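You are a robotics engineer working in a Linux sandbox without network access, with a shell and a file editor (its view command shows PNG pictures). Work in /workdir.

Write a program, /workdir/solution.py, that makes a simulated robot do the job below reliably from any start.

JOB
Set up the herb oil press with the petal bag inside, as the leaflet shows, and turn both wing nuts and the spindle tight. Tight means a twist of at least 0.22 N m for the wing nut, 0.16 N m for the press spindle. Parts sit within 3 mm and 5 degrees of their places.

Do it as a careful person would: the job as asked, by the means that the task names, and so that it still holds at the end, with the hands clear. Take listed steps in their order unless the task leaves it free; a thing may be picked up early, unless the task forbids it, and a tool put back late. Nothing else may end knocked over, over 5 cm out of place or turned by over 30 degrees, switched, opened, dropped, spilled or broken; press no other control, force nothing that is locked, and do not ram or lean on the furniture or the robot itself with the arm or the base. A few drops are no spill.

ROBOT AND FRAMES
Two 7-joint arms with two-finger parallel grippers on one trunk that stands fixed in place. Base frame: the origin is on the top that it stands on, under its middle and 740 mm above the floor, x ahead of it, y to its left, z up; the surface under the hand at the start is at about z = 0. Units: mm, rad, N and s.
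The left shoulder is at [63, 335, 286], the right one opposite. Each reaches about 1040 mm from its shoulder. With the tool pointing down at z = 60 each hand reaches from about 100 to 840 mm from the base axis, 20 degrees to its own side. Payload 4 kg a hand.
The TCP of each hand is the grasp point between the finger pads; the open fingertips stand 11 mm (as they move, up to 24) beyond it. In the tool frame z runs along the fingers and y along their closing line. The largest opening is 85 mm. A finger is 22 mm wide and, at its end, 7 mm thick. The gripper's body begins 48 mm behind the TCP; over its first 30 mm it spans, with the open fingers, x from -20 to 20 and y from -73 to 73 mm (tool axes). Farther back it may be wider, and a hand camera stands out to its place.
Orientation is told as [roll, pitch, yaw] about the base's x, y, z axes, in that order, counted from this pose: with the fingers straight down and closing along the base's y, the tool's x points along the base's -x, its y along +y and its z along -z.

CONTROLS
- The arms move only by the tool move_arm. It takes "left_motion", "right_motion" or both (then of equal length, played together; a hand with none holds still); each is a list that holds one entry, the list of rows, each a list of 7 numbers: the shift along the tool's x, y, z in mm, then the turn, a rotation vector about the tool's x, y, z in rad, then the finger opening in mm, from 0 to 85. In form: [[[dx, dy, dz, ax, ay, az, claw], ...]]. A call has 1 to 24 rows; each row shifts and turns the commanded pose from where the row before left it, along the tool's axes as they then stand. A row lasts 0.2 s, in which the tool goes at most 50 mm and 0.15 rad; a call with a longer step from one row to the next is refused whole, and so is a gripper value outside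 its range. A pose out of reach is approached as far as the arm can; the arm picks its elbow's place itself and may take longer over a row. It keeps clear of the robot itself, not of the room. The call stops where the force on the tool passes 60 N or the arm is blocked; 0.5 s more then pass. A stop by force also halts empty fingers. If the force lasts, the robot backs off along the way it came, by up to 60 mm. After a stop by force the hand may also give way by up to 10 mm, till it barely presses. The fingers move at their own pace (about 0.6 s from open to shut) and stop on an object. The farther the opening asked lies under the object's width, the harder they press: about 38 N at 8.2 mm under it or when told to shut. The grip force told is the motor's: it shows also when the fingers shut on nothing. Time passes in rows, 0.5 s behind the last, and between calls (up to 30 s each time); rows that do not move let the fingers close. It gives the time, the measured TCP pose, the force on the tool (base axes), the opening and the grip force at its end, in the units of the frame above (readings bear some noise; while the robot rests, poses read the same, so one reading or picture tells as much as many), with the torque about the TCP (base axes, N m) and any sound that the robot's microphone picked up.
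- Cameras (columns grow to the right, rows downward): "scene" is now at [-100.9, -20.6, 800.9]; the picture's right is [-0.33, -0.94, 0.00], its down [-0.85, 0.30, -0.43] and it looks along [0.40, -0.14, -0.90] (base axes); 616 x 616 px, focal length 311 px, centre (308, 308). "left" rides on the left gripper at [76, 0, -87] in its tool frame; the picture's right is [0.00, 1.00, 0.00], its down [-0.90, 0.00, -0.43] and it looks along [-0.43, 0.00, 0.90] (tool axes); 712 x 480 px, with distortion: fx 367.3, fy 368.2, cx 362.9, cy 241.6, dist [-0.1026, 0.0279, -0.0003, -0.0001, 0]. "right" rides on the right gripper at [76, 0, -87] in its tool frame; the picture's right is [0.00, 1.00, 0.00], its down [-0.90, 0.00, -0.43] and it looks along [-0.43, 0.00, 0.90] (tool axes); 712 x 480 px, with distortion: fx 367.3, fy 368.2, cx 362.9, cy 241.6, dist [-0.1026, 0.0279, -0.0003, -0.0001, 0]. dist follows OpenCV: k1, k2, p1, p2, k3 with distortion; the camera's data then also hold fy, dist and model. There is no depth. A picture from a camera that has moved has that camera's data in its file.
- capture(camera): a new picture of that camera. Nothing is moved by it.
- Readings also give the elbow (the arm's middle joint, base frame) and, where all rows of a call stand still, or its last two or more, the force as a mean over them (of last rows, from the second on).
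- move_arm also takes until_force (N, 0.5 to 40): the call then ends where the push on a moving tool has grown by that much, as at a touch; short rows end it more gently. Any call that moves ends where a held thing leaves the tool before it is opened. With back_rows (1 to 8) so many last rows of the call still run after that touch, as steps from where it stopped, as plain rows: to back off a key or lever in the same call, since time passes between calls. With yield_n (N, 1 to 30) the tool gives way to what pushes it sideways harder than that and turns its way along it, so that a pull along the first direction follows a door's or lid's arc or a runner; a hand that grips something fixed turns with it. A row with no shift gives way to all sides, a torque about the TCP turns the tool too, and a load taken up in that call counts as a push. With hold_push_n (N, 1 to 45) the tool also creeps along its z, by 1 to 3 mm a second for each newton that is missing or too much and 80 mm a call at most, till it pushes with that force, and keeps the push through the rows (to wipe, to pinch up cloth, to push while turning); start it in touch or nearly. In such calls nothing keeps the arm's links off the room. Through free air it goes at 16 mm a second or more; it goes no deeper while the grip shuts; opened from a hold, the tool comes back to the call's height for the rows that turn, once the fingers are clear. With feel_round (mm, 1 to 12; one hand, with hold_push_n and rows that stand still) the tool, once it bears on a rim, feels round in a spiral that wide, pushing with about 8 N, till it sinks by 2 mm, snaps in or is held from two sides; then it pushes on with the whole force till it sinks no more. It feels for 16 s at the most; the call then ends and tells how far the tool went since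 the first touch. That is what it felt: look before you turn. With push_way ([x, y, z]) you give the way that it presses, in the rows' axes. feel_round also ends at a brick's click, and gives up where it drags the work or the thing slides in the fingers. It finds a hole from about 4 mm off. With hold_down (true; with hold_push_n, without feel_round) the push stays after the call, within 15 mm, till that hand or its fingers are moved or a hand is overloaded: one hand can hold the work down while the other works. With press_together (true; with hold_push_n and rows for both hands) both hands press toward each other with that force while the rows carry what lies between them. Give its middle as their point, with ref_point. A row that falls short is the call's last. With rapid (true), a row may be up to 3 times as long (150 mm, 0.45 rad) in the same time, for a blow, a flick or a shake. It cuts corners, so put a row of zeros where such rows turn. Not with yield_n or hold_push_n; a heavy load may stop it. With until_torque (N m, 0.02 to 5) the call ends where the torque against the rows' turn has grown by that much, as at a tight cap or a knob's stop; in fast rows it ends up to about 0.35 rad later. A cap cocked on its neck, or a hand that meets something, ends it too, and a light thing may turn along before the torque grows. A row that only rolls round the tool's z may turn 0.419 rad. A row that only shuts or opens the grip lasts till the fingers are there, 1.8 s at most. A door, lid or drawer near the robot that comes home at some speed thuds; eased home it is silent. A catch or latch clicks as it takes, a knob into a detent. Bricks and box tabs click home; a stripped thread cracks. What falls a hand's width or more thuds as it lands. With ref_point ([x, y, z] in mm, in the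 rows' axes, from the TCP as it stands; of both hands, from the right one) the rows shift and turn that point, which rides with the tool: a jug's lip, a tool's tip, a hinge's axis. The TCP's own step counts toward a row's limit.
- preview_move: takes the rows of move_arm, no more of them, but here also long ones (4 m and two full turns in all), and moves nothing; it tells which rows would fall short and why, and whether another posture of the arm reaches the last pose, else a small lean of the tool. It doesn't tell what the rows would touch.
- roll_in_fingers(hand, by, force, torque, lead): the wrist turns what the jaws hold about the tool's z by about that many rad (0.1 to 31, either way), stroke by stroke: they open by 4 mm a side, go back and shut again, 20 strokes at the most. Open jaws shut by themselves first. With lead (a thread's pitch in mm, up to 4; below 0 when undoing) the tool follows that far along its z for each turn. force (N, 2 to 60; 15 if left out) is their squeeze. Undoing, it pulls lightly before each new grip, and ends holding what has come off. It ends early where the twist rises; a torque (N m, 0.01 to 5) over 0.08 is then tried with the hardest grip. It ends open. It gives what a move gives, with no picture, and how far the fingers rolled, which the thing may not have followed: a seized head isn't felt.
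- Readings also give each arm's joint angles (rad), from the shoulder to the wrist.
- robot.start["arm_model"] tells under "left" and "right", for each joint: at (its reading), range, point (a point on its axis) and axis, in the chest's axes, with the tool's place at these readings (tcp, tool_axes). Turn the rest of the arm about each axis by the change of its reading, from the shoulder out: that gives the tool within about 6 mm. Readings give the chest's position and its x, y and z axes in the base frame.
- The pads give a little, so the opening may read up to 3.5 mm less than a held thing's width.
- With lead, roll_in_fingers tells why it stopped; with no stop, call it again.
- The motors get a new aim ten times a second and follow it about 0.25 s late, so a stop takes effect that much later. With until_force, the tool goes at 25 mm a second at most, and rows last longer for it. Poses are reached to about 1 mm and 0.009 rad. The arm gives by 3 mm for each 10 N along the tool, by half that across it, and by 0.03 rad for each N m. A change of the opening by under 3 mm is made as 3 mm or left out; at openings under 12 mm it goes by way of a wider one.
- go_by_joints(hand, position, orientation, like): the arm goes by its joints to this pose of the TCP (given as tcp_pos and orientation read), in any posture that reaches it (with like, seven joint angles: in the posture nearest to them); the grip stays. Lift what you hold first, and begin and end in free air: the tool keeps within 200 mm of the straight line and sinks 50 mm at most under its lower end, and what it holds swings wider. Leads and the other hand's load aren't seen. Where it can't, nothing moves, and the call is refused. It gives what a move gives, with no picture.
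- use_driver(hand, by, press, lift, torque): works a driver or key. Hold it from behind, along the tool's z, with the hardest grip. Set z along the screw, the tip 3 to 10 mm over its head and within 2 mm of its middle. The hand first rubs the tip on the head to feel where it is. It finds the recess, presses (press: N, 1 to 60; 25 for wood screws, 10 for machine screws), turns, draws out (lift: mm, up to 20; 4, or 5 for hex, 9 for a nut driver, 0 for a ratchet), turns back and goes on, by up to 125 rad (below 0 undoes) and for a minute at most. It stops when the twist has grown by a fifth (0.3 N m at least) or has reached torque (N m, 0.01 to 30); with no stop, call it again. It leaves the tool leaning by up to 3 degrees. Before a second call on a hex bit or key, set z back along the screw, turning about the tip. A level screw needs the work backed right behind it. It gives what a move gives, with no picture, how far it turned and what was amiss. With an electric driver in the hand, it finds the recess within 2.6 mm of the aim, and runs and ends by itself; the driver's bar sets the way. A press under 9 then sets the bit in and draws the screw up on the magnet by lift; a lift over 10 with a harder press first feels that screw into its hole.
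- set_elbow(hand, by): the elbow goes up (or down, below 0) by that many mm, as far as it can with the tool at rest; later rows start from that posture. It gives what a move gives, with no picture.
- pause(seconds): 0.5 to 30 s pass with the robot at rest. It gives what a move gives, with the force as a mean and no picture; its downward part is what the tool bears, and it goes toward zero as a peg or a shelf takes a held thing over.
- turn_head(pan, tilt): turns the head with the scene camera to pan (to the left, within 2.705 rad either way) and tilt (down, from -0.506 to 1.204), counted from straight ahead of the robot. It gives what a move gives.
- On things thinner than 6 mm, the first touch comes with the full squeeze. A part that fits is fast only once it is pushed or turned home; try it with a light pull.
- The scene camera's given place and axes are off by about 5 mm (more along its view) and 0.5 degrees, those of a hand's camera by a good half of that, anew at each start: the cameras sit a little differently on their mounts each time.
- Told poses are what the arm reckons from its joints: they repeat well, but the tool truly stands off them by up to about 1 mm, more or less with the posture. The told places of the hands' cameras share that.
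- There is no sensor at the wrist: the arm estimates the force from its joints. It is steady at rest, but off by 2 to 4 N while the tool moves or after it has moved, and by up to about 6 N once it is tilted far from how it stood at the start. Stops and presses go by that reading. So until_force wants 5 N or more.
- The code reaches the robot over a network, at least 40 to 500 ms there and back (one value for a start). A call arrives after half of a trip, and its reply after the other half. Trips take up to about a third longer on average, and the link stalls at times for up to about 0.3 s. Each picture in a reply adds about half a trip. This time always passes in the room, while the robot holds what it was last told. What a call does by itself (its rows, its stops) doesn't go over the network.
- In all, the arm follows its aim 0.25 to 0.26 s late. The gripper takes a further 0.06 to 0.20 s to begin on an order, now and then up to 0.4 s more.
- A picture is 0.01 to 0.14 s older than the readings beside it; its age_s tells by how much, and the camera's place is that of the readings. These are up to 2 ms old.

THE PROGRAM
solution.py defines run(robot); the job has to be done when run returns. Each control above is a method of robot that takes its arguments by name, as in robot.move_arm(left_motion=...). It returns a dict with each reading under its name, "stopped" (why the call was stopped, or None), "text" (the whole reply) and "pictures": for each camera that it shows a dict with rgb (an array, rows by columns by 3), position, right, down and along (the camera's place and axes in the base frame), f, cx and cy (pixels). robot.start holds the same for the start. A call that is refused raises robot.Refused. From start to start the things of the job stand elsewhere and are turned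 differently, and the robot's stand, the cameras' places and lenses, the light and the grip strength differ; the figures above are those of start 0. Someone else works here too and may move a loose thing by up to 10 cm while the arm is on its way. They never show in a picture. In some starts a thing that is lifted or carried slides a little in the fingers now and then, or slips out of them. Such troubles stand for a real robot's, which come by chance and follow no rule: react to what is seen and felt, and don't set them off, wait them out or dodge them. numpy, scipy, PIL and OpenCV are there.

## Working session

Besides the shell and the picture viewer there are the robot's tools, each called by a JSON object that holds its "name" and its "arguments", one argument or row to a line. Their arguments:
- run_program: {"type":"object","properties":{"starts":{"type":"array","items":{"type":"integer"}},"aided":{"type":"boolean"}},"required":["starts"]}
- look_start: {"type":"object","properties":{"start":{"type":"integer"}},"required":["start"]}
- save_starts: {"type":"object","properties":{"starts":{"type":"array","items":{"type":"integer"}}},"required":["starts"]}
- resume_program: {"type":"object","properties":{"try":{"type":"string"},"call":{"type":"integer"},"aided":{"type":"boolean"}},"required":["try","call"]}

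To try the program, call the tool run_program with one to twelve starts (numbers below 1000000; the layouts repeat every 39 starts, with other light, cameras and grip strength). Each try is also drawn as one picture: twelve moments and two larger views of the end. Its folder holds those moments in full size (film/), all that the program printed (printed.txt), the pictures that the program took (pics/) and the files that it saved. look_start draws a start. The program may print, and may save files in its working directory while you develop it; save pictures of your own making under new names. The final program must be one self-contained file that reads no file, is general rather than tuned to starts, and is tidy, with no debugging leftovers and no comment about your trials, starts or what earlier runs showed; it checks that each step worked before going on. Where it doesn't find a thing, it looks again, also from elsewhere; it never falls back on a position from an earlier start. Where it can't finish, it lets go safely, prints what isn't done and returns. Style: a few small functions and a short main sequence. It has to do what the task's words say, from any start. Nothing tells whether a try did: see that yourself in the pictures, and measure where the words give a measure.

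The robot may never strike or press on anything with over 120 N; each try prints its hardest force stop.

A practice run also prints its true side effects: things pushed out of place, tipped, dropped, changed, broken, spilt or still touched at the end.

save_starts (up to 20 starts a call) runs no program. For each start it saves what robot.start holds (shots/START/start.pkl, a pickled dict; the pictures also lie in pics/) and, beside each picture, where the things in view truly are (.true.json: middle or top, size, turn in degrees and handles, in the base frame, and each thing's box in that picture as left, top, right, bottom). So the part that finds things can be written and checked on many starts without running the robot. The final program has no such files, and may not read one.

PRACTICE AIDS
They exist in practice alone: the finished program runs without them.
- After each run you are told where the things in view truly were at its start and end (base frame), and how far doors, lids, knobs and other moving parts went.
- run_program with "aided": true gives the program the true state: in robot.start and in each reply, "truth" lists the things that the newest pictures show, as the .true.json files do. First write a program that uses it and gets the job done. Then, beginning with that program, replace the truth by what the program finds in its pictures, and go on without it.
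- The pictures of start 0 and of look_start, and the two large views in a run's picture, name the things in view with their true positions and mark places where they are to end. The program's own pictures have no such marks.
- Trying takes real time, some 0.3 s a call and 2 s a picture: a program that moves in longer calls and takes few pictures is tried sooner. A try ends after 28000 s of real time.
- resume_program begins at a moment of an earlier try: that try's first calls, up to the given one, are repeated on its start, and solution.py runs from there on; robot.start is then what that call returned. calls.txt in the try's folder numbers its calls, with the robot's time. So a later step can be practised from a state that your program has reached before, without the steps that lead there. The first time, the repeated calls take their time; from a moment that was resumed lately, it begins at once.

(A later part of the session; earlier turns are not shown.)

```bash
cd /workdir && ls -la . src dev runs && wc -l src/* dev/*.py
```

```text
.:
total 72
drwxr-xr-x  9 agent agent  4096 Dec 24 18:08 .
drwxr-xr-x 22 root  root   4096 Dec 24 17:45 ..
drwxr-xr-x  3 agent agent  4096 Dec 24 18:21 dev
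drwxr-xr-x  2 agent agent  4096 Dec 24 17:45 pics
drwxr-xr-x  7 agent agent  4096 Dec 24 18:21 runs
drwxr-xr-x 41 agent agent  4096 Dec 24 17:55 shots
-rw-r--r--  1 agent agent 27623 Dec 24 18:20 solution.py
drwxr-xr-x  2 agent agent  4096 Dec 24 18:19 src
drwxr-xr-x  3 agent agent  4096 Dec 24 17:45 start0
-rw-r--r--  1 agent agent   584 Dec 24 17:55 tab.py
drwxr-xr-x  2 agent agent  4096 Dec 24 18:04 v

dev:
total 40
drwxr-xr-x 3 agent agent 4096 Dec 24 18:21 .
drwxr-xr-x 9 agent agent 4096 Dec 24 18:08 ..
drwxr-xr-x 2 agent agent 4096 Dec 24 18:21 __pycache__
-rw-r--r-- 1 agent agent 1496 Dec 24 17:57 base0.py
-rw-r--r-- 1 agent agent 3898 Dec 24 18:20 exp1.py
-rw-r--r-- 1 agent agent 5133 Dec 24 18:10 geo.py
-rw-r--r-- 1 agent agent 1949 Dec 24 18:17 harness.py
-rw-r--r-- 1 agent agent 1273 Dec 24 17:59 kin0.py
-rw-r--r-- 1 agent agent  707 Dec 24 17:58 mont.py

runs:
total 28
drwxr-xr-x 7 agent agent 4096 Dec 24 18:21 .
drwxr-xr-x 9 agent agent 4096 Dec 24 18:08 ..
drwxr-xr-x 3 agent agent 4096 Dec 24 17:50 002_start1
drwxr-xr-x 4 agent agent 4096 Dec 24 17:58 004_start35
drwxr-xr-x 4 agent agent 4096 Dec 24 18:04 005_start35
drwxr-xr-x 4 agent agent 4096 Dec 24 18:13 006_start35
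drwxr-xr-x 4 agent agent 4096 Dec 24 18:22 007_start35

src:
total 36
drwxr-xr-x 2 agent agent 4096 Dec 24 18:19 .
drwxr-xr-x 9 agent agent 4096 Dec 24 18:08 ..
-rw-r--r-- 1 agent agent 7901 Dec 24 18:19 01_shapes.py
-rw-r--r-- 1 agent agent 6114 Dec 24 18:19 02_arm.py
-rw-r--r-- 1 agent agent 9710 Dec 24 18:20 04_plan.py
  188 src/01_shapes.py
  125 src/02_arm.py
  182 src/04_plan.py
   29 dev/base0.py
   55 dev/exp1.py
   73 dev/geo.py
   23 dev/harness.py
   28 dev/kin0.py
   15 dev/mont.py
  718 total
```

```bash
cd /workdir && cat src/01_shapes.py src/02_arm.py
```

```text
"""Sets up the herb oil press as its leaflet shows, then turns both wing nuts and the spindle tight.

Every thing is a small solid model.  The models are fitted to the cameras' pictures, and grasps and
paths are planned among them.  Units are mm, rad, N and N m; a pose is a 4 x 4 matrix in the base frame.
"""
from dataclasses import dataclass, field
from itertools import product

import cv2
import numpy as np
from scipy import ndimage
from scipy.spatial.transform import Rotation

X, Y, Z = np.eye(3)


class Trouble(Exception):
    """A step did not go as planned."""


# ---------------------------------------------------------------- poses

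def pose(at=(0, 0, 0), turn=(0, 0, 0)):
    """The pose with this place and this rotation vector (or matrix)."""
    result = np.eye(4)
    turn = np.asarray(turn, float)
    result[:3, :3] = turn if turn.ndim == 2 else cv2.Rodrigues(turn)[0]
    result[:3, 3] = at
    return result


def moved(frame, points):
    """Points of a frame (or of many frames) in the axes that the frame is given in."""
    return np.asarray(points) @ np.swapaxes(frame[..., :3, :3], -1, -2) + frame[..., None, :3, 3]


def rotation(frame):
    return Rotation.from_matrix(frame[..., :3, :3]).as_rotvec()


def unit(vectors):
    return vectors / (np.linalg.norm(vectors, axis=-1, keepdims=True) + 1e-12)


def apart(a, b):
    return float(np.linalg.norm(a[:3, 3] - b[:3, 3]))


def lean(frame):
    """The angle between a frame's z axis and the vertical, whichever way it points."""
    return np.arccos(np.clip(np.abs(frame[..., 2, 2]), 0, 1))


def raised(frame, by):
    return pose(by * Z) @ frame


inverse = np.linalg.inv


# ---------------------------------------------------------------- solid models

class Prism:
    """A convex outline, or a circle with a bore, drawn out along z."""

    def __init__(self, low, high, radius=0, bore=0, outline=None, frame=None, colour=None):
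        self.low, self.high, self.radius, self.bore, self.colour = low, high, radius, bore, colour
        self.frame = pose() if frame is None else frame
        self.round = outline is None
        self.outline = polygon(radius, 28) if self.round else np.array(outline, float)
        sides = unit(np.roll(self.outline, -1, axis=0) - self.outline)
        self.normals = np.c_[sides[:, 1], -sides[:, 0]]
        self.offsets = (self.normals * self.outline).sum(1)
        self.corners = moved(self.frame, [(*xy, z) for z in (low, high) for xy in self.outline])

    def distance(self, points):
        local = (points - self.frame[:3, 3]) @ self.frame[:3, :3]
        if self.round:
            reach = np.hypot(local[..., 0], local[..., 1])
            side = np.maximum(reach - self.radius, self.bore - reach) if self.bore else reach - self.radius
        else:
            side = (local[..., :2] @ self.normals.T - self.offsets).max(-1)
        end = np.maximum(self.low - local[..., 2], local[..., 2] - self.high)
        return np.where((side > 0) & (end > 0), np.hypot(side, end), np.maximum(side, end))


def polygon(radius, count):
    angles = np.arange(count) * 2 * np.pi / count
    return radius * np.c_[np.cos(angles), np.sin(angles)]


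def block(length, width, low, high, x=0, y=0, colour=None):
    outline = np.array([(-1, -1), (1, -1), (1, 1), (-1, 1)]) * (length / 2, width / 2)
    return Prism(low, high, outline=outline + (x, y), colour=colour)


def rod(radius, low, high, x=0, y=0, bore=0, colour=None):
    return Prism(low, high, radius, bore, frame=pose((x, y, 0)), colour=colour)


def upright(outline, thickness, yaw=0.0, colour=None):
    """An outline in the x-z plane, drawn out along y."""
    return Prism(-thickness / 2, thickness / 2, outline=outline, colour=colour,
                 frame=pose(turn=yaw * Z) @ pose(turn=np.pi / 2 * X))


POST_X, POST_TOP, SHOULDER_TOP, PLATE_TOP, BOARD_TOP = 70, 140, 60, 10, 9
HOLDER = pose((85, 40, BOARD_TOP))
WING = [(7, 2.5), (21, 9), (21, 20), (18, 23), (14, 23), (7, 12)]
SHAPES = {
    "base": [block(180, 120, 0, PLATE_TOP, colour="green"), rod(51, PLATE_TOP, 15, bore=46),
             *(rod(9, PLATE_TOP, SHOULDER_TOP, x) for x in (-POST_X, POST_X)),
             *(rod(4, SHOULDER_TOP, POST_TOP - 0.5, x) for x in (-POST_X, POST_X))],
    "dish": [rod(45, 0, 26, bore=42, colour="white"), rod(42, 0, 3, colour="white"), rod(23, 3, 9, colour="white")],
    "cylinder": [rod(29, 0, 64, bore=26, colour="steel")],
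    "bag": [rod(22.5, 2, 34, colour="orange"), rod(18, 0, 36, colour="orange")],
    "piston": [rod(25, 0, 10, colour="brown"), rod(10, 10, 46, colour="brown")],
    "sleeve": [rod(9, 0, 50, bore=4.5, colour="black")],
    "crossbar": [block(172, 30, 0, 14, colour="green")],
    "nut": [rod(9, 0, 12, bore=4.3, colour="brass"), *(upright(WING, 4, yaw, "brass") for yaw in (0, np.pi))],
    "spindle": [rod(6, 0, 56), rod(10, 56, 64, colour="black"),
                Prism(64, 82, outline=polygon(23.5, 6), colour="black"), rod(17, 82, 84, colour="black")],
    "board": [block(270, 240, 0, BOARD_TOP, colour="board")],
    "holder": [rod(16, 0, 28, bore=6.8)],
    "pegs": [*(rod(3.5, BOARD_TOP, 23, x, 75) for x in (-75, 0)),
             *(block(10, 60, BOARD_TOP, 17, x, -80) for x in (-40, 40))],
    "column": [rod(55, 0, 330)],
    "leaflet": [upright([(-96.5, 0), (96.5, 0), (0, 265)], 420)],
}


@dataclass(eq=False)
class Thing:
    kind: str
    pose: np.ndarray
    fitted: bool = False

    @property
    def prisms(self):
        return SHAPES[self.kind]

    @property
    def corners(self):
        return np.vstack([prism.corners for prism in self.prisms])

    @property
    def middle(self):
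        corners = self.corners
        return moved(self.pose, [(corners.min(0) + corners.max(0)) / 2])[0]

    def distance(self, points, within=40.0):
        """How far points are from the solid (negative inside); exact only up to `within`."""
        local = (points - self.pose[:3, 3]) @ self.pose[:3, :3]
        result = np.full(local.shape[:-1], within)
        for prism in self.prisms:
            near = ((local > prism.corners.min(0) - within) & (local < prism.corners.max(0) + within)).all(-1)
            if near.any():
                result[near] = np.minimum(result[near], prism.distance(local[near]))
        return result


def distance(things, points, within=40.0):
    result = np.full(np.shape(points)[:-1], within)
    for thing in things:
        result = np.minimum(result, thing.distance(points, within))
    return result


def fingertip(opening):
    """How far the fingertips stand beyond the TCP; the fingers swing on links 57 mm long."""
    return np.sqrt(57.0 ** 2 - (opening / 2 - 5.3) ** 2) - 32.6


def hand_spheres(opening):
    """The hand as rows of x, y, z and radius in the tool frame; the finger pads are bare points."""
    tip, y = fingertip(opening), opening / 2
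    finger = [(x, y + out, tip - back, 0) for x in np.linspace(-11, 11, 7) for out in (0, 6.5)
              for back in (0, 4, 8, 13, 19, 25, 31, 37) if abs(x) == 11 or back == 0 or out == 0 and x == 0]
    finger += [(x, y + 9, tip - back, 3.5) for x in (-4, 4) for back in (10, 16, 22, 28, 34, 40)]
    finger += [(x, y + out, tip - back, 7) for x in (-9, 0, 9) for out, back in ((7, 45), (16, 49), (25, 52))]
    knuckle = np.array([56 + 0.08 * opening, -62 - 0.27 * opening])
    finger += [(x, *(share * knuckle + (1 - share) * np.array([y + 25, tip - 52])), 9)
               for x in (-7, 7) for share in (0.33, 0.67, 1)]
    body = [(x, side, -64, 16) for x in (-6, 6) for side in (-18, 0, 18)] + [(0, side, -85, 22) for side in (-22, 22)]
    body += [(0, 0, z, 44) for z in range(-120, -330, -35)]
    body += [(-42, side, z, 16) for side in (-8, 8) for z in (-93, -109)]
    body += [(79, 0, -98, 22), (52, 0, -113, 12)] + [(60, side, -152, 24) for side in (-28, 0, 28)]
    return np.array(finger + [(x, -side, z, r) for x, side, z, r in finger] + body)


# ---------------------------------------------------------------- the arms

UPPER_ARM, FOREARM, HAND_LENGTH = 420.8, 314.3, 309.5
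DOWN = pose(turn=np.pi * Y)
JOINT_LIMITS = np.array([(-2.2, 2.2), (-1.2, 1.6), (0.35, 2.47), (-1.5, 1.5), (0.3, 1.92), (-2.85, 2.85)])
WIDE_OPEN = 85


def line(a, b, step=45.0, turn_step=0.14):
    """Poses along the straight way from a to b, without a."""
    turn = rotation(inverse(a) @ b)
    count = int(max(1, np.ceil(apart(a, b) / step), np.ceil(np.linalg.norm(turn) / turn_step)))
    return [pose(a[:3, 3] + share * (b[:3, 3] - a[:3, 3]), a[:3, :3] @ pose(turn=share * turn)[:3, :3])
            for share in np.arange(1, count + 1) / count]


class Arm:
    """One arm.  It is planned for as a six-joint arm whose elbow stays up."""

    def __init__(self, robot, name):
        self.robot, self.name = robot, name
        self.shoulder = np.add(robot.start["chest position"], robot.start["arm_model"][name]["point"][1])
        self.side = np.sign(self.shoulder[1])
        self.reading = robot.start
        self.aim, self.opening = self.tool, WIDE_OPEN

    def read(self, what):
        return np.array(self.reading[f"{self.name}_{what}"], float)

    @property
    def tool(self):
        return pose(self.read("tcp_pos"), Rotation.from_euler("xyz", self.read("orientation")).as_matrix()) @ DOWN

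    def joints(self, tools):
        """Swing, shoulder, elbow and three wrist angles for tool poses."""
        wrist = tools[..., :3, 3] - HAND_LENGTH * tools[..., :3, 2] - self.shoulder
        swing = np.arctan2(wrist[..., 1], wrist[..., 0])
        elbow = np.arccos(np.clip(((wrist ** 2).sum(-1) - UPPER_ARM ** 2 - FOREARM ** 2)
                                  / (2 * UPPER_ARM * FOREARM), -1, 1))
        shoulder = (np.arctan2(np.hypot(wrist[..., 0], wrist[..., 1]), wrist[..., 2])
                    - np.arctan2(FOREARM * np.sin(elbow), UPPER_ARM + FOREARM * np.cos(elbow)))
        forearm = Rotation.from_euler("ZY", np.c_[swing.ravel(), (shoulder + elbow).ravel()]).inv().as_matrix()
        rest = forearm.reshape(swing.shape + (3, 3)) @ tools[..., :3, :3] * (-1, -1, 1)
        return np.stack([swing, shoulder, elbow, np.arctan2(rest[..., 1, 2], rest[..., 0, 2]),
                         np.arccos(np.clip(rest[..., 2, 2], -1, 1)), np.arctan2(rest[..., 2, 1], -rest[..., 2, 0])], -1)

    def present_joints(self):
        """The joints of the present aim, with the roll on the side of its range where the wrist truly is."""
        joints = self.joints(self.aim)
        joints[5] += 2 * np.pi * np.round((self.side * self.read("joint angles")[6] - joints[5]) / (2 * np.pi))
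        return joints

    def reaches(self, tools):
        joints = self.joints(tools)
        return ((joints > JOINT_LIMITS[:, 0]) & (joints < JOINT_LIMITS[:, 1])).all(-1)

    def links(self, joints):
        """The elbow's and the wrist's place."""
        def along(angle):
            return np.stack([np.sin(angle) * np.cos(joints[..., 0]), np.sin(angle) * np.sin(joints[..., 0]),
                             np.cos(angle)], -1)
        elbow = self.shoulder + UPPER_ARM * along(joints[..., 1])
        return elbow, elbow + FOREARM * along(joints[..., 1] + joints[..., 2])

    def tool_at(self, joints):
        turn = (Rotation.from_euler("ZY", (joints[0], joints[1] + joints[2]))
                * Rotation.from_euler("ZYZ", joints[3:] + (0, 0, np.pi))).as_matrix()
        return pose(self.links(joints)[1] + HAND_LENGTH * turn[:, 2], turn)

    def swing(self, start, end):
        """Poses along the way on which all joints turn evenly, in steps that fit a row."""
        fine = np.array([self.tool_at(start + share * (end - start)) for share in np.linspace(0, 1, 21)])
        steps = inverse(fine[:-1]) @ fine[1:]
        rows = np.maximum(np.linalg.norm(steps[:, :3, 3], axis=1) / 45, np.linalg.norm(rotation(steps), axis=1) / 0.135)
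        rows = np.r_[0, np.cumsum(rows + 1e-9)]
        shares = np.interp(np.linspace(0, rows[-1], int(rows[-1]) + 2)[1:], rows, np.linspace(0, 1, 21))
        return [self.tool_at(start + share * (end - start)) for share in shares]

    def rows(self, tools, start=None):
        tools = np.array([self.aim if start is None else start, *tools])
        steps = inverse(tools[:-1]) @ tools[1:]
        return np.c_[steps[:, :3, 3], rotation(steps), np.full(len(steps), self.opening)].tolist()

    def call(self, control, **arguments):
        """Runs a control that decides by itself where the tool ends up."""
        self.reading = getattr(self.robot, control)(**arguments)
        self.aim = self.tool
        return self.reading["stopped"]

    def move(self, tools, **how):
        """Takes the tool through these poses; gives the reason if that was cut short."""
        for first in range(0, len(tools), 24):
            part = tools[first:first + 24]
            stopped = self.call("move_arm", **{f"{self.name}_motion": [self.rows(part)]}, **how)
            if stopped:
                return stopped
            if "hold_push_n" not in how and apart(self.tool, part[-1]) < 5:
                self.aim = part[-1]
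        return None

    def follow(self, tools):
        """Moves through free air."""
        stopped = self.move(tools)
        if stopped or apart(self.tool, tools[-1]) > 5:
            raise Trouble(f"the {self.name} arm did not get through: {stopped or 'it fell short'}")

    def straight(self, goal, step=30.0):
        self.follow(line(self.aim, goal, step))

    def grip(self, opening):
        self.opening = float(np.clip(opening, 0, WIDE_OPEN))
        self.move([self.aim])
        return float(self.read("opening"))

    def would_follow(self, tools):
        reply = self.robot.preview_move(**{f"{self.name}_motion": [self.rows(tools)]})
        return f"{self.name} hand would fall short" not in reply

    def raise_elbow(self):
        """Brings the elbow back up if it has wandered to a side."""
        off = np.linalg.norm(self.links(self.joints(self.aim))[0] - self.read("elbow"))
        if off > 60:
            self.call("set_elbow", hand=self.name, by=float(off))
```

```bash
cd /workdir && cat src/04_plan.py dev/exp1.py dev/harness.py; cat /tmp/t.py
```

```text
# ---------------------------------------------------------------- the room, and ways through it

@dataclass
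class Room:
    things: list = field(default_factory=list)
    back: float = 640.0
    right: float = -600.0
    left: float = 600.0

    def all(self, *kinds):
        return [thing for thing in self.things if thing.kind in kinds]

    def ground(self, points, margin=0.0):
        """The height of the table or board under points, with the boards grown by a margin."""
        height = np.zeros(np.shape(points)[:-1])
        for board in self.all("board"):
            local = (points - board.pose[:3, 3]) @ board.pose[:3, :3]
            height[(np.abs(local[..., :2]) < board.corners.max(0)[:2] + margin).all(-1)] = BOARD_TOP
        return height

    def gaps(self, arm, tools, spheres, without=()):
        """For each tool pose, the gap of the spheres and the forearm to the things, and to the ground."""
        elbow, wrist = arm.links(arm.joints(tools))
        forearm = np.stack([wrist + share * (elbow - wrist) for share in (0.15, 0.35, 0.6, 1)], -2)
        points = np.concatenate([moved(tools, spheres[:, :3]), forearm], -2)
        radii = np.r_[spheres[:, 3], [48] * 4]
        things = [thing for thing in self.things if thing.kind != "board" and thing not in without]
        walls = np.minimum(self.back - points[..., 0], np.minimum(points[..., 1] - self.right, self.left - points[..., 1]))
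        gap = (np.minimum(distance(things, points, 75.0), walls) - radii).min(-1)
        return np.minimum(gap, 25), (points[..., 2] - radii - self.ground(points, 3)).min(-1)

    def way(self, arm, goal, load=None):
        """Poses from the arm's aim to a goal: directly, or by the lowest detour upward that is clear."""
        spheres, without = hand_spheres(arm.opening), ()
        if load:
            carried = moved(inverse(load.grasp), load.thing.corners)
            spheres, without = np.r_[spheres, np.c_[carried, np.ones(len(carried))]], (load.thing,)
        ends = np.array([arm.aim, goal])
        wanted = min(20, np.min(self.gaps(arm, ends, spheres, without)) - 1.5)
        for height in range(int(ends[:, 2, 3].min()) - 1, 480, 30):
            start, end = (raised(tool, max(0, height - tool[2, 3])) for tool in ends)
            first = arm.joints(start)
            first[5] += 2 * np.pi * np.round((arm.present_joints()[5] - first[5]) / (2 * np.pi))
            across = arm.swing(first, arm.joints(end))
            tools = line(ends[0], start)[:99 * (apart(ends[0], start) > 0)] + across + line(end, goal)[:99 * (apart(end, goal) > 0)]
            fine = np.array([step for a, b in zip([arm.aim] + tools, tools) for step in line(a, b, 9, 0.05)])
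            gaps = np.minimum(*self.gaps(arm, fine, spheres, without))
            from_ends = np.linalg.norm(fine[:, None, :3, 3] - ends[:, :3, 3], axis=-1).min(1)
            if (gaps >= np.minimum(20, wanted + 0.15 * from_ends)).all():
                return tools
        raise Trouble(f"the {arm.name} arm has no clear way")


# ---------------------------------------------------------------- grasps

@dataclass
class Hold:
    """Where the pads may take a part: how wide it is there, and between which heights on its axis."""
    width: float
    low: float
    high: float
    bearings: tuple = ()      # the closing line's angles about the axis; any angle if there are none
    aside: float = 0.0        # how far from the axis the pads meet, along the closing line
    along: float = 0.0        # the same across the closing line
    squeeze: float = 10.0     # how far under the width the fingers are told to go
    steepest: float = 0.55    # the largest angle of the tool to the axis with which the part is fitted


ACROSS = (np.pi / 2, -np.pi / 2)
HOLDS = {
    "dish": [Hold(4.5, 9, 26, aside=42.8, steepest=0.3)],
    "cylinder": [Hold(58, 30, 64)],
    "bag": [Hold(46, 21, 33, squeeze=5, steepest=0.3)],
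    "piston": [Hold(20, 16, 46)],
    "sleeve": [Hold(18, 15, 50)],
    "crossbar": [Hold(30, 1, 14, ACROSS, along=along, steepest=0.3) for along in (0, -30, 30)],
    "nut": [Hold(18, 2, 12, ACROSS, steepest=0), Hold(42, 9, 20, (0, np.pi), steepest=-1)],
    "spindle": [Hold(41, 64, 82, tuple(np.pi / 6 + np.arange(6) * np.pi / 3), steepest=0),
                Hold(46, 64, 82, steepest=-1)],
}
REVERSIBLE = ("cylinder", "bag", "sleeve", "crossbar")


@dataclass
class Load:
    """A planned or present grasp: `grasp` is the tool's pose in the thing's frame."""
    arm: Arm
    thing: Thing
    hold: Hold
    grasp: np.ndarray
    opening: float = 0.0


def turned_over(thing):
    return thing.pose @ pose(thing.corners[:, 2].max() * Z, np.pi * X)


def grasps(thing, hold):
    """Tool poses in the thing's frame, and a cost for each that grows as the pads cover less of the hold."""
    level = np.arctan2(thing.pose[2, 0], -thing.pose[2, 1]) if lean(thing.pose) > 0.1 else 0.0
    bearings = hold.bearings or level + np.arange(24) * np.pi / 12
    if hold.steepest < 0 and lean(thing.pose) > 0.6:
        bearings = [angle for angle in (level, level + np.pi)
                    if not hold.bearings or np.cos(angle - np.array(hold.bearings)).max() > 0.8]
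    held = np.linspace(hold.low, hold.high, 20)[:, None] * Z
    tip, tools, costs = fingertip(hold.width), [], []
    for pitch, height, depth in product(np.radians(np.arange(-90, 91, 7.5)), np.linspace(hold.low, hold.high, 5),
                                        (-2, 0, 1, 2, 4, 8)):
        tool = pose(height * Z, pitch * Y) @ DOWN @ pose((depth - tip) * Z)
        local = moved(inverse(tool), held)
        covered = ((np.abs(local[:, 0]) < 10) & (local[:, 2] < tip - 1) & (local[:, 2] > tip - 34)).mean()
        length = covered * (hold.high - hold.low)
        if length >= 6:
            tools.append(pose((hold.along, hold.aside, 0)) @ tool)
            beyond = max(0, tip - local[0, 2] - 2)
            costs.append(4 * (1 - min(length, 18) / min(hold.high - hold.low, 18)) + abs(depth - 4) / 50 + beyond / 4)
    turns = np.array([pose(turn=(bearing - np.pi / 2) * Z) for bearing in bearings]).reshape(-1, 1, 4, 4)
    return (turns @ np.array(tools)).reshape(-1, 4, 4), np.tile(costs, len(turns))


def crowding(gap):
    """The cost of a narrow gap."""
    return np.where(gap < 1.5, np.inf, 8 * np.clip(1 - gap / 10, 0, 1) ** 2)


def effort(arm, tools, joints):
    """The cost of turning the arm from these joints to tool poses; infinite where it does not reach."""
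    turns = np.abs(arm.joints(tools) - joints) @ (1, 0.3, 0.3, 0.3, 0.3, 0.4)
    return np.where(arm.reaches(tools) & (tools[..., 2, 2] < -0.3), turns + 3 * lean(tools) ** 2, np.inf)


def backed(tools, by):
    return tools @ pose(-by * Z)


def pick_options(room, arms, thing, direct):
    """Grasps that an arm can take the thing with, as (cost, load), the best first."""
    options = []
    for arm, hold, frame in product(arms, HOLDS[thing.kind], (thing.pose, turned_over(thing))[:1 + (thing.kind in REVERSIBLE)]):
        seen = Thing(thing.kind, frame)
        local, costs = grasps(seen, hold)
        tools, steep = frame @ local, np.arccos(np.clip(-local[:, 2, 2], -1, 1))
        costs = costs + effort(arm, tools, arm.present_joints()) + 3 * steep ** 2 + abs(hold.along) / 20
        usable = np.isfinite(costs) & (steep <= (hold.steepest + 1e-3 if direct else 1.6)) & arm.reaches(backed(tools, 45))
        shut = hand_spheres(hold.width)
        tips = moved(tools, shut[shut[:, 3] == 0, :3])
        floor = (tips[..., 2] - room.ground(tips, 3)).min(-1)
        costs = costs + np.clip(2 - floor, 0, 2) * (0.5 if thing.kind != "nut" else 0)
        order = [i for i in np.argsort(costs) if usable[i] and floor[i] > 0][:150]
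        for gap in (16, 8):
            opening = min(WIDE_OPEN, hold.width + gap)
            spheres = hand_spheres(opening)
            sweep = np.array([backed(tools[order], by) for by in (0, 8, 18, 30, 45)])
            clear, above = room.gaps(arm, sweep, spheres, (thing,)) if order else (np.zeros((1, 0)),) * 2
            own = (seen.distance(moved(sweep, spheres[:, :3]), 50.0) - spheres[:, 3]).min((0, 2)) if order else []
            total = costs[order] + crowding(clear.min(0)) + crowding(2.5 * np.array(own)) + (gap < 16) + np.where(above.min(0) > 0, 0, np.inf)
            options += [(cost, Load(arm, thing, hold, inverse(thing.pose) @ frame @ local[i], opening))
                        for cost, i in zip(total, order) if np.isfinite(cost)]
    return sorted(options, key=lambda option: option[0])


def right_side_up(load):
    """The load with its thing's frame turned over, if the hand holds it by what counted as its foot."""
    if load.thing.kind in REVERSIBLE and moved(load.grasp, [-100 * Z])[0, 2] < load.thing.corners[:, 2].max() / 2:
        flip = inverse(load.thing.pose) @ turned_over(load.thing)
        load.thing.pose, load.grasp = load.thing.pose @ flip, inverse(flip) @ load.grasp
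    return load


def best_place(room, load, places, costs, rise):
    """Of poses for the held thing, the one that the arm brings it to best, and its cost."""
    arm, tools = load.arm, places @ load.grasp
    costs = costs + effort(arm, tools, arm.joints(load.thing.pose @ load.grasp))
    order = [i for i in np.argsort(costs) if np.isfinite(costs[i]) and arm.reaches(raised(tools[i], rise))][:80]
    if not order:
        return None, np.inf
    sweep = np.array([raised(tools[order], by) for by in np.linspace(0, rise, 5)])
    shut, opened = (room.gaps(arm, sweep, hand_spheres(load.hold.width + gap), (load.thing,)) for gap in (0, 10))
    total = costs[order] + crowding(np.min([*shut, *opened], axis=(0, 1)))
    return places[order[np.argmin(total)]], total.min()
import sys; sys.path.insert(0,'/workdir/dev')
from harness import Log
def park(arm):
    arm.straight(raised(arm.aim,max(1,420-arm.aim[2,3])))
    goal=pose((330,arm.side*400,400),np.pi/2*Z*arm.side*-1)@DOWN if False else pose((330,arm.side*400,400),np.pi*Z)@DOWN
    j=arm.joints(goal); s=arm.side
    like=[-s*j[0],j[1],0,j[2],s*j[3],j[4],s*j[5]]
    arm.call('go_by_joints',hand=arm.name,position=goal[:3,3].tolist(),orientation=Rotation.from_matrix((goal@inverse(DOWN))[:3,:3]).as_euler('xyz').tolist(),like=[float(v) for v in like])
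    return goal
def room35(robot):
    room=Room(right=-698,left=502)
    add=lambda k,p,yaw=0,turn=None: room.things.append(Thing(k,pose(p,np.radians(yaw)*Z if turn is None else turn)))
    add('base',(238,-98,0),90); add('dish',(211.6,147.3,9)); add('cylinder',(219.7,247.3,9)); add('bag',(381,135,9))
    add('piston',(418-6.7,226,29-22),turn=0.297*Y); add('crossbar',(273,-458,17)); add('sleeve',(287,-415.6,9)); add('sleeve',(351,-265,9))
    add('nut',(188,-378,9)); add('nut',(273,-378,9)); add('spindle',(358,-338,9)); add('board',(273,-378,0)); add('board',(271,188,0),1)
    add('pegs',(273,-378,0)); add('holder',(358,-338,9)); add('leaflet',(525,-98,0),-1); add('column',(60,330,0)); add('column',(60,-330,0)); add('column',(0,0,0))
    return room
def spins(p,n=24): return np.array([p@pose(turn=a*Z) for a in np.arange(n)*2*np.pi/n])
def plan(room,arms,thing,places,direct=True,rise=40):
    t=time.time(); opts=pick_options(room,arms,thing,direct); best=(np.inf,None,None)
    for c,load in opts[:60]:
        if c>best[0]: break
        p,c2=best_place(room,load,places,np.zeros(len(places)),rise)
        if c+c2<best[0]: best=(c+c2,load,p)
    print('plan',thing.kind,len(opts),round(best[0],1),best[1] and (best[1].arm.name,best[1].hold.width,best[1].opening,np.round(best[1].grasp[:3,2:].T,2).tolist()),round(time.time()-t,1)); return best[1:]
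def pick(room,load):
    arm=load.arm; tool=load.thing.pose@load.grasp; arm.opening=load.opening
    arm.follow(room.way(arm,backed(tool,45))); arm.straight(tool,15)
    w=arm.grip(load.hold.width-load.hold.squeeze); load.grasp=inverse(load.thing.pose)@arm.tool
    arm.straight(raised(arm.aim,45),15)
def release(load,extra=10):
    arm=load.arm; arm.grip(load.hold.width+extra); load.thing.pose=arm.tool@inverse(load.grasp); arm.straight(backed(arm.aim,45),15)
def lower(room,load,place,entry):
    arm=load.arm; tool=place@load.grasp
    arm.follow(room.way(arm,raised(tool,entry+25),load)); arm.straight(raised(tool,entry+5),10)
    st=arm.move(line(arm.aim,raised(tool,-3),3),until_force=6)
    print('lowered',load.thing.kind,(arm.tool@inverse(load.grasp))[:3,3]-place[:3,3],st)
    if arm.tool[2,3]-tool[2,3]>3:
        arm.move([arm.aim]*2,hold_push_n=8,feel_round=5,push_way=(arm.aim[:3,:3].T@-Z).tolist()); print(arm.reading['text'][-400:])
        print('felt',(arm.tool@inverse(load.grasp))[:3,3]-place[:3,3])
import time
def run(robot):
    np.set_printoptions(precision=2,suppress=True,linewidth=200)
    robot=Log(robot); room=room35(robot); arms=[Arm(robot,h) for h in ('left','right')]
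    homes=[park(a) for a in arms]; base=room.all('base')[0].pose
    def do(kind,i,places,entry,arms):
        th=room.all(kind)[i]; load,p=plan(room,arms,th,places); pick(room,load); print(robot.true(kind)); lower(room,load,p,entry); release(load); print(robot.true(kind)); robot.capture(camera=load.arm.name)
    do('dish',0,spins(base@pose(10*Z)),5,arms[:1])
    do('cylinder',0,spins(base@pose(13*Z)),23,arms[:1])
    do('bag',0,spins(base@pose(61*Z)),16,arms[:1]); room.all('bag')[0].pose=base@pose(19*Z)
    do('piston',0,spins(base@pose(55*Z)),22,arms[:1])
    arms[0].follow(room.way(arms[0],homes[0]))
    do('sleeve',0,spins(base@pose((70,0,60))),80,arms[1:])
    do('sleeve',1,spins(base@pose((-70,0,60))),80,arms[1:])
    do('crossbar',0,spins(base@pose((0,0,110)),2),30,arms[1:])
"""dev only: wraps the robot, logs calls and truth"""
import time,pickle,numpy as np
class Log:
    def __init__(s,robot):
        s.r=robot; s.start=robot.start; s.Refused=robot.Refused; s.n=0; s.t0=time.time(); s.truth=robot.start.get('truth'); s.f=open('log.pkl','wb'); s.last=robot.start
        pickle.dump(('start',{},{k:v for k,v in robot.start.items() if k!='pictures'}),s.f)
    def __getattr__(s,name):
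        def f(**k):
            s.n+=1; t=time.time()
            try: r=getattr(s.r,name)(**k)
            except s.Refused as e: print(f'  #{s.n} {name} REFUSED {e}'); raise
            if r.get('truth'): s.truth=r['truth']
            pickle.dump((name,k,{a:(b if a!='pictures' else {c:{x:y for x,y in p.items() if x!='rgb'} for c,p in b.items()}) for a,b in r.items()}),s.f); s.f.flush()
            h=k.get('hand') or ('left' if 'left_motion' in k else 'right')
            if 'time_s' in r:
                s.last=r; rows=k.get(h+'_motion'); opt={a:(np.round(b,2).tolist() if not isinstance(b,str) else b) for a,b in k.items() if 'motion' not in a and a!='hand'}
                extra={a:b for a,b in r.items() if not a.startswith(('left','right','chest','head','time','text','truth','pictures','stopped'))}
                print(f"  #{s.n} t{r['time_s']} {h[0]} {name if name!='move_arm' else len(rows[0])} {opt or ''} p{r[h+'_tcp_pos']} o{r[h+'_orientation']} F{r[h+'_force']} Tz{r[h+'_torque'][2]} op{rows[0][-1][6] if rows else ''}/{r[h+'_opening']} g{r[h+'_grasp_force']} q{np.round(r[h+'_joint angles'],1).tolist()} {r['stopped'] or ''} {extra or ''} [{time.time()-t:.1f}|{time.time()-s.t0:.0f}]".replace(', ',','),flush=True)
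            else: print(f"  #{s.n} {name} {k.get('camera','')} {r['text'][:200] if name!='capture' else ''} [{time.time()-t:.1f}]",flush=True)
            return r
        return f
    def true(s,word):
        return [(t['centre'],t['yaw'],t['tilt']) for t in s.truth or [] if word in t['name']]
import pickle,types
exec(open('solution.py').read())
np.set_printoptions(precision=2,suppress=True)
st=pickle.load(open(f'shots/35/start.pkl','rb')); r=types.SimpleNamespace(start=st)
arms=[Arm(r,h) for h in ('left','right')]; room=room35(r); base=room.all('base')[0].pose
for a in arms: a.aim=pose((330,a.side*400,400),np.pi*Z)@DOWN; a.reading=dict(st); a.reading[a.name+'_joint angles']=[0]*7
for kind,i,pl in [('dish',0,spins(base@pose(10*Z))),('cylinder',0,spins(base@pose(13*Z))),('bag',0,spins(base@pose(61*Z))),('piston',0,spins(base@pose(55*Z))),('sleeve',0,spins(base@pose((70,0,60)))),('sleeve',1,spins(base@pose((-70,0,60)))),('crossbar',0,spins(base@pose((0,0,110)),2)),('nut',0,spins(base@pose((70,0,140)))),('nut',1,spins(base@pose((70,0,140))))]:
    th=room.all(kind)[i]; load,p=plan(room,arms,th,pl)
    if load:
        t=time.time(); w=room.way(load.arm,backed(th.pose@load.grasp,45)); print(len(w),time.time()-t); th.pose=p if kind!='bag' else base@pose(19*Z)
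```

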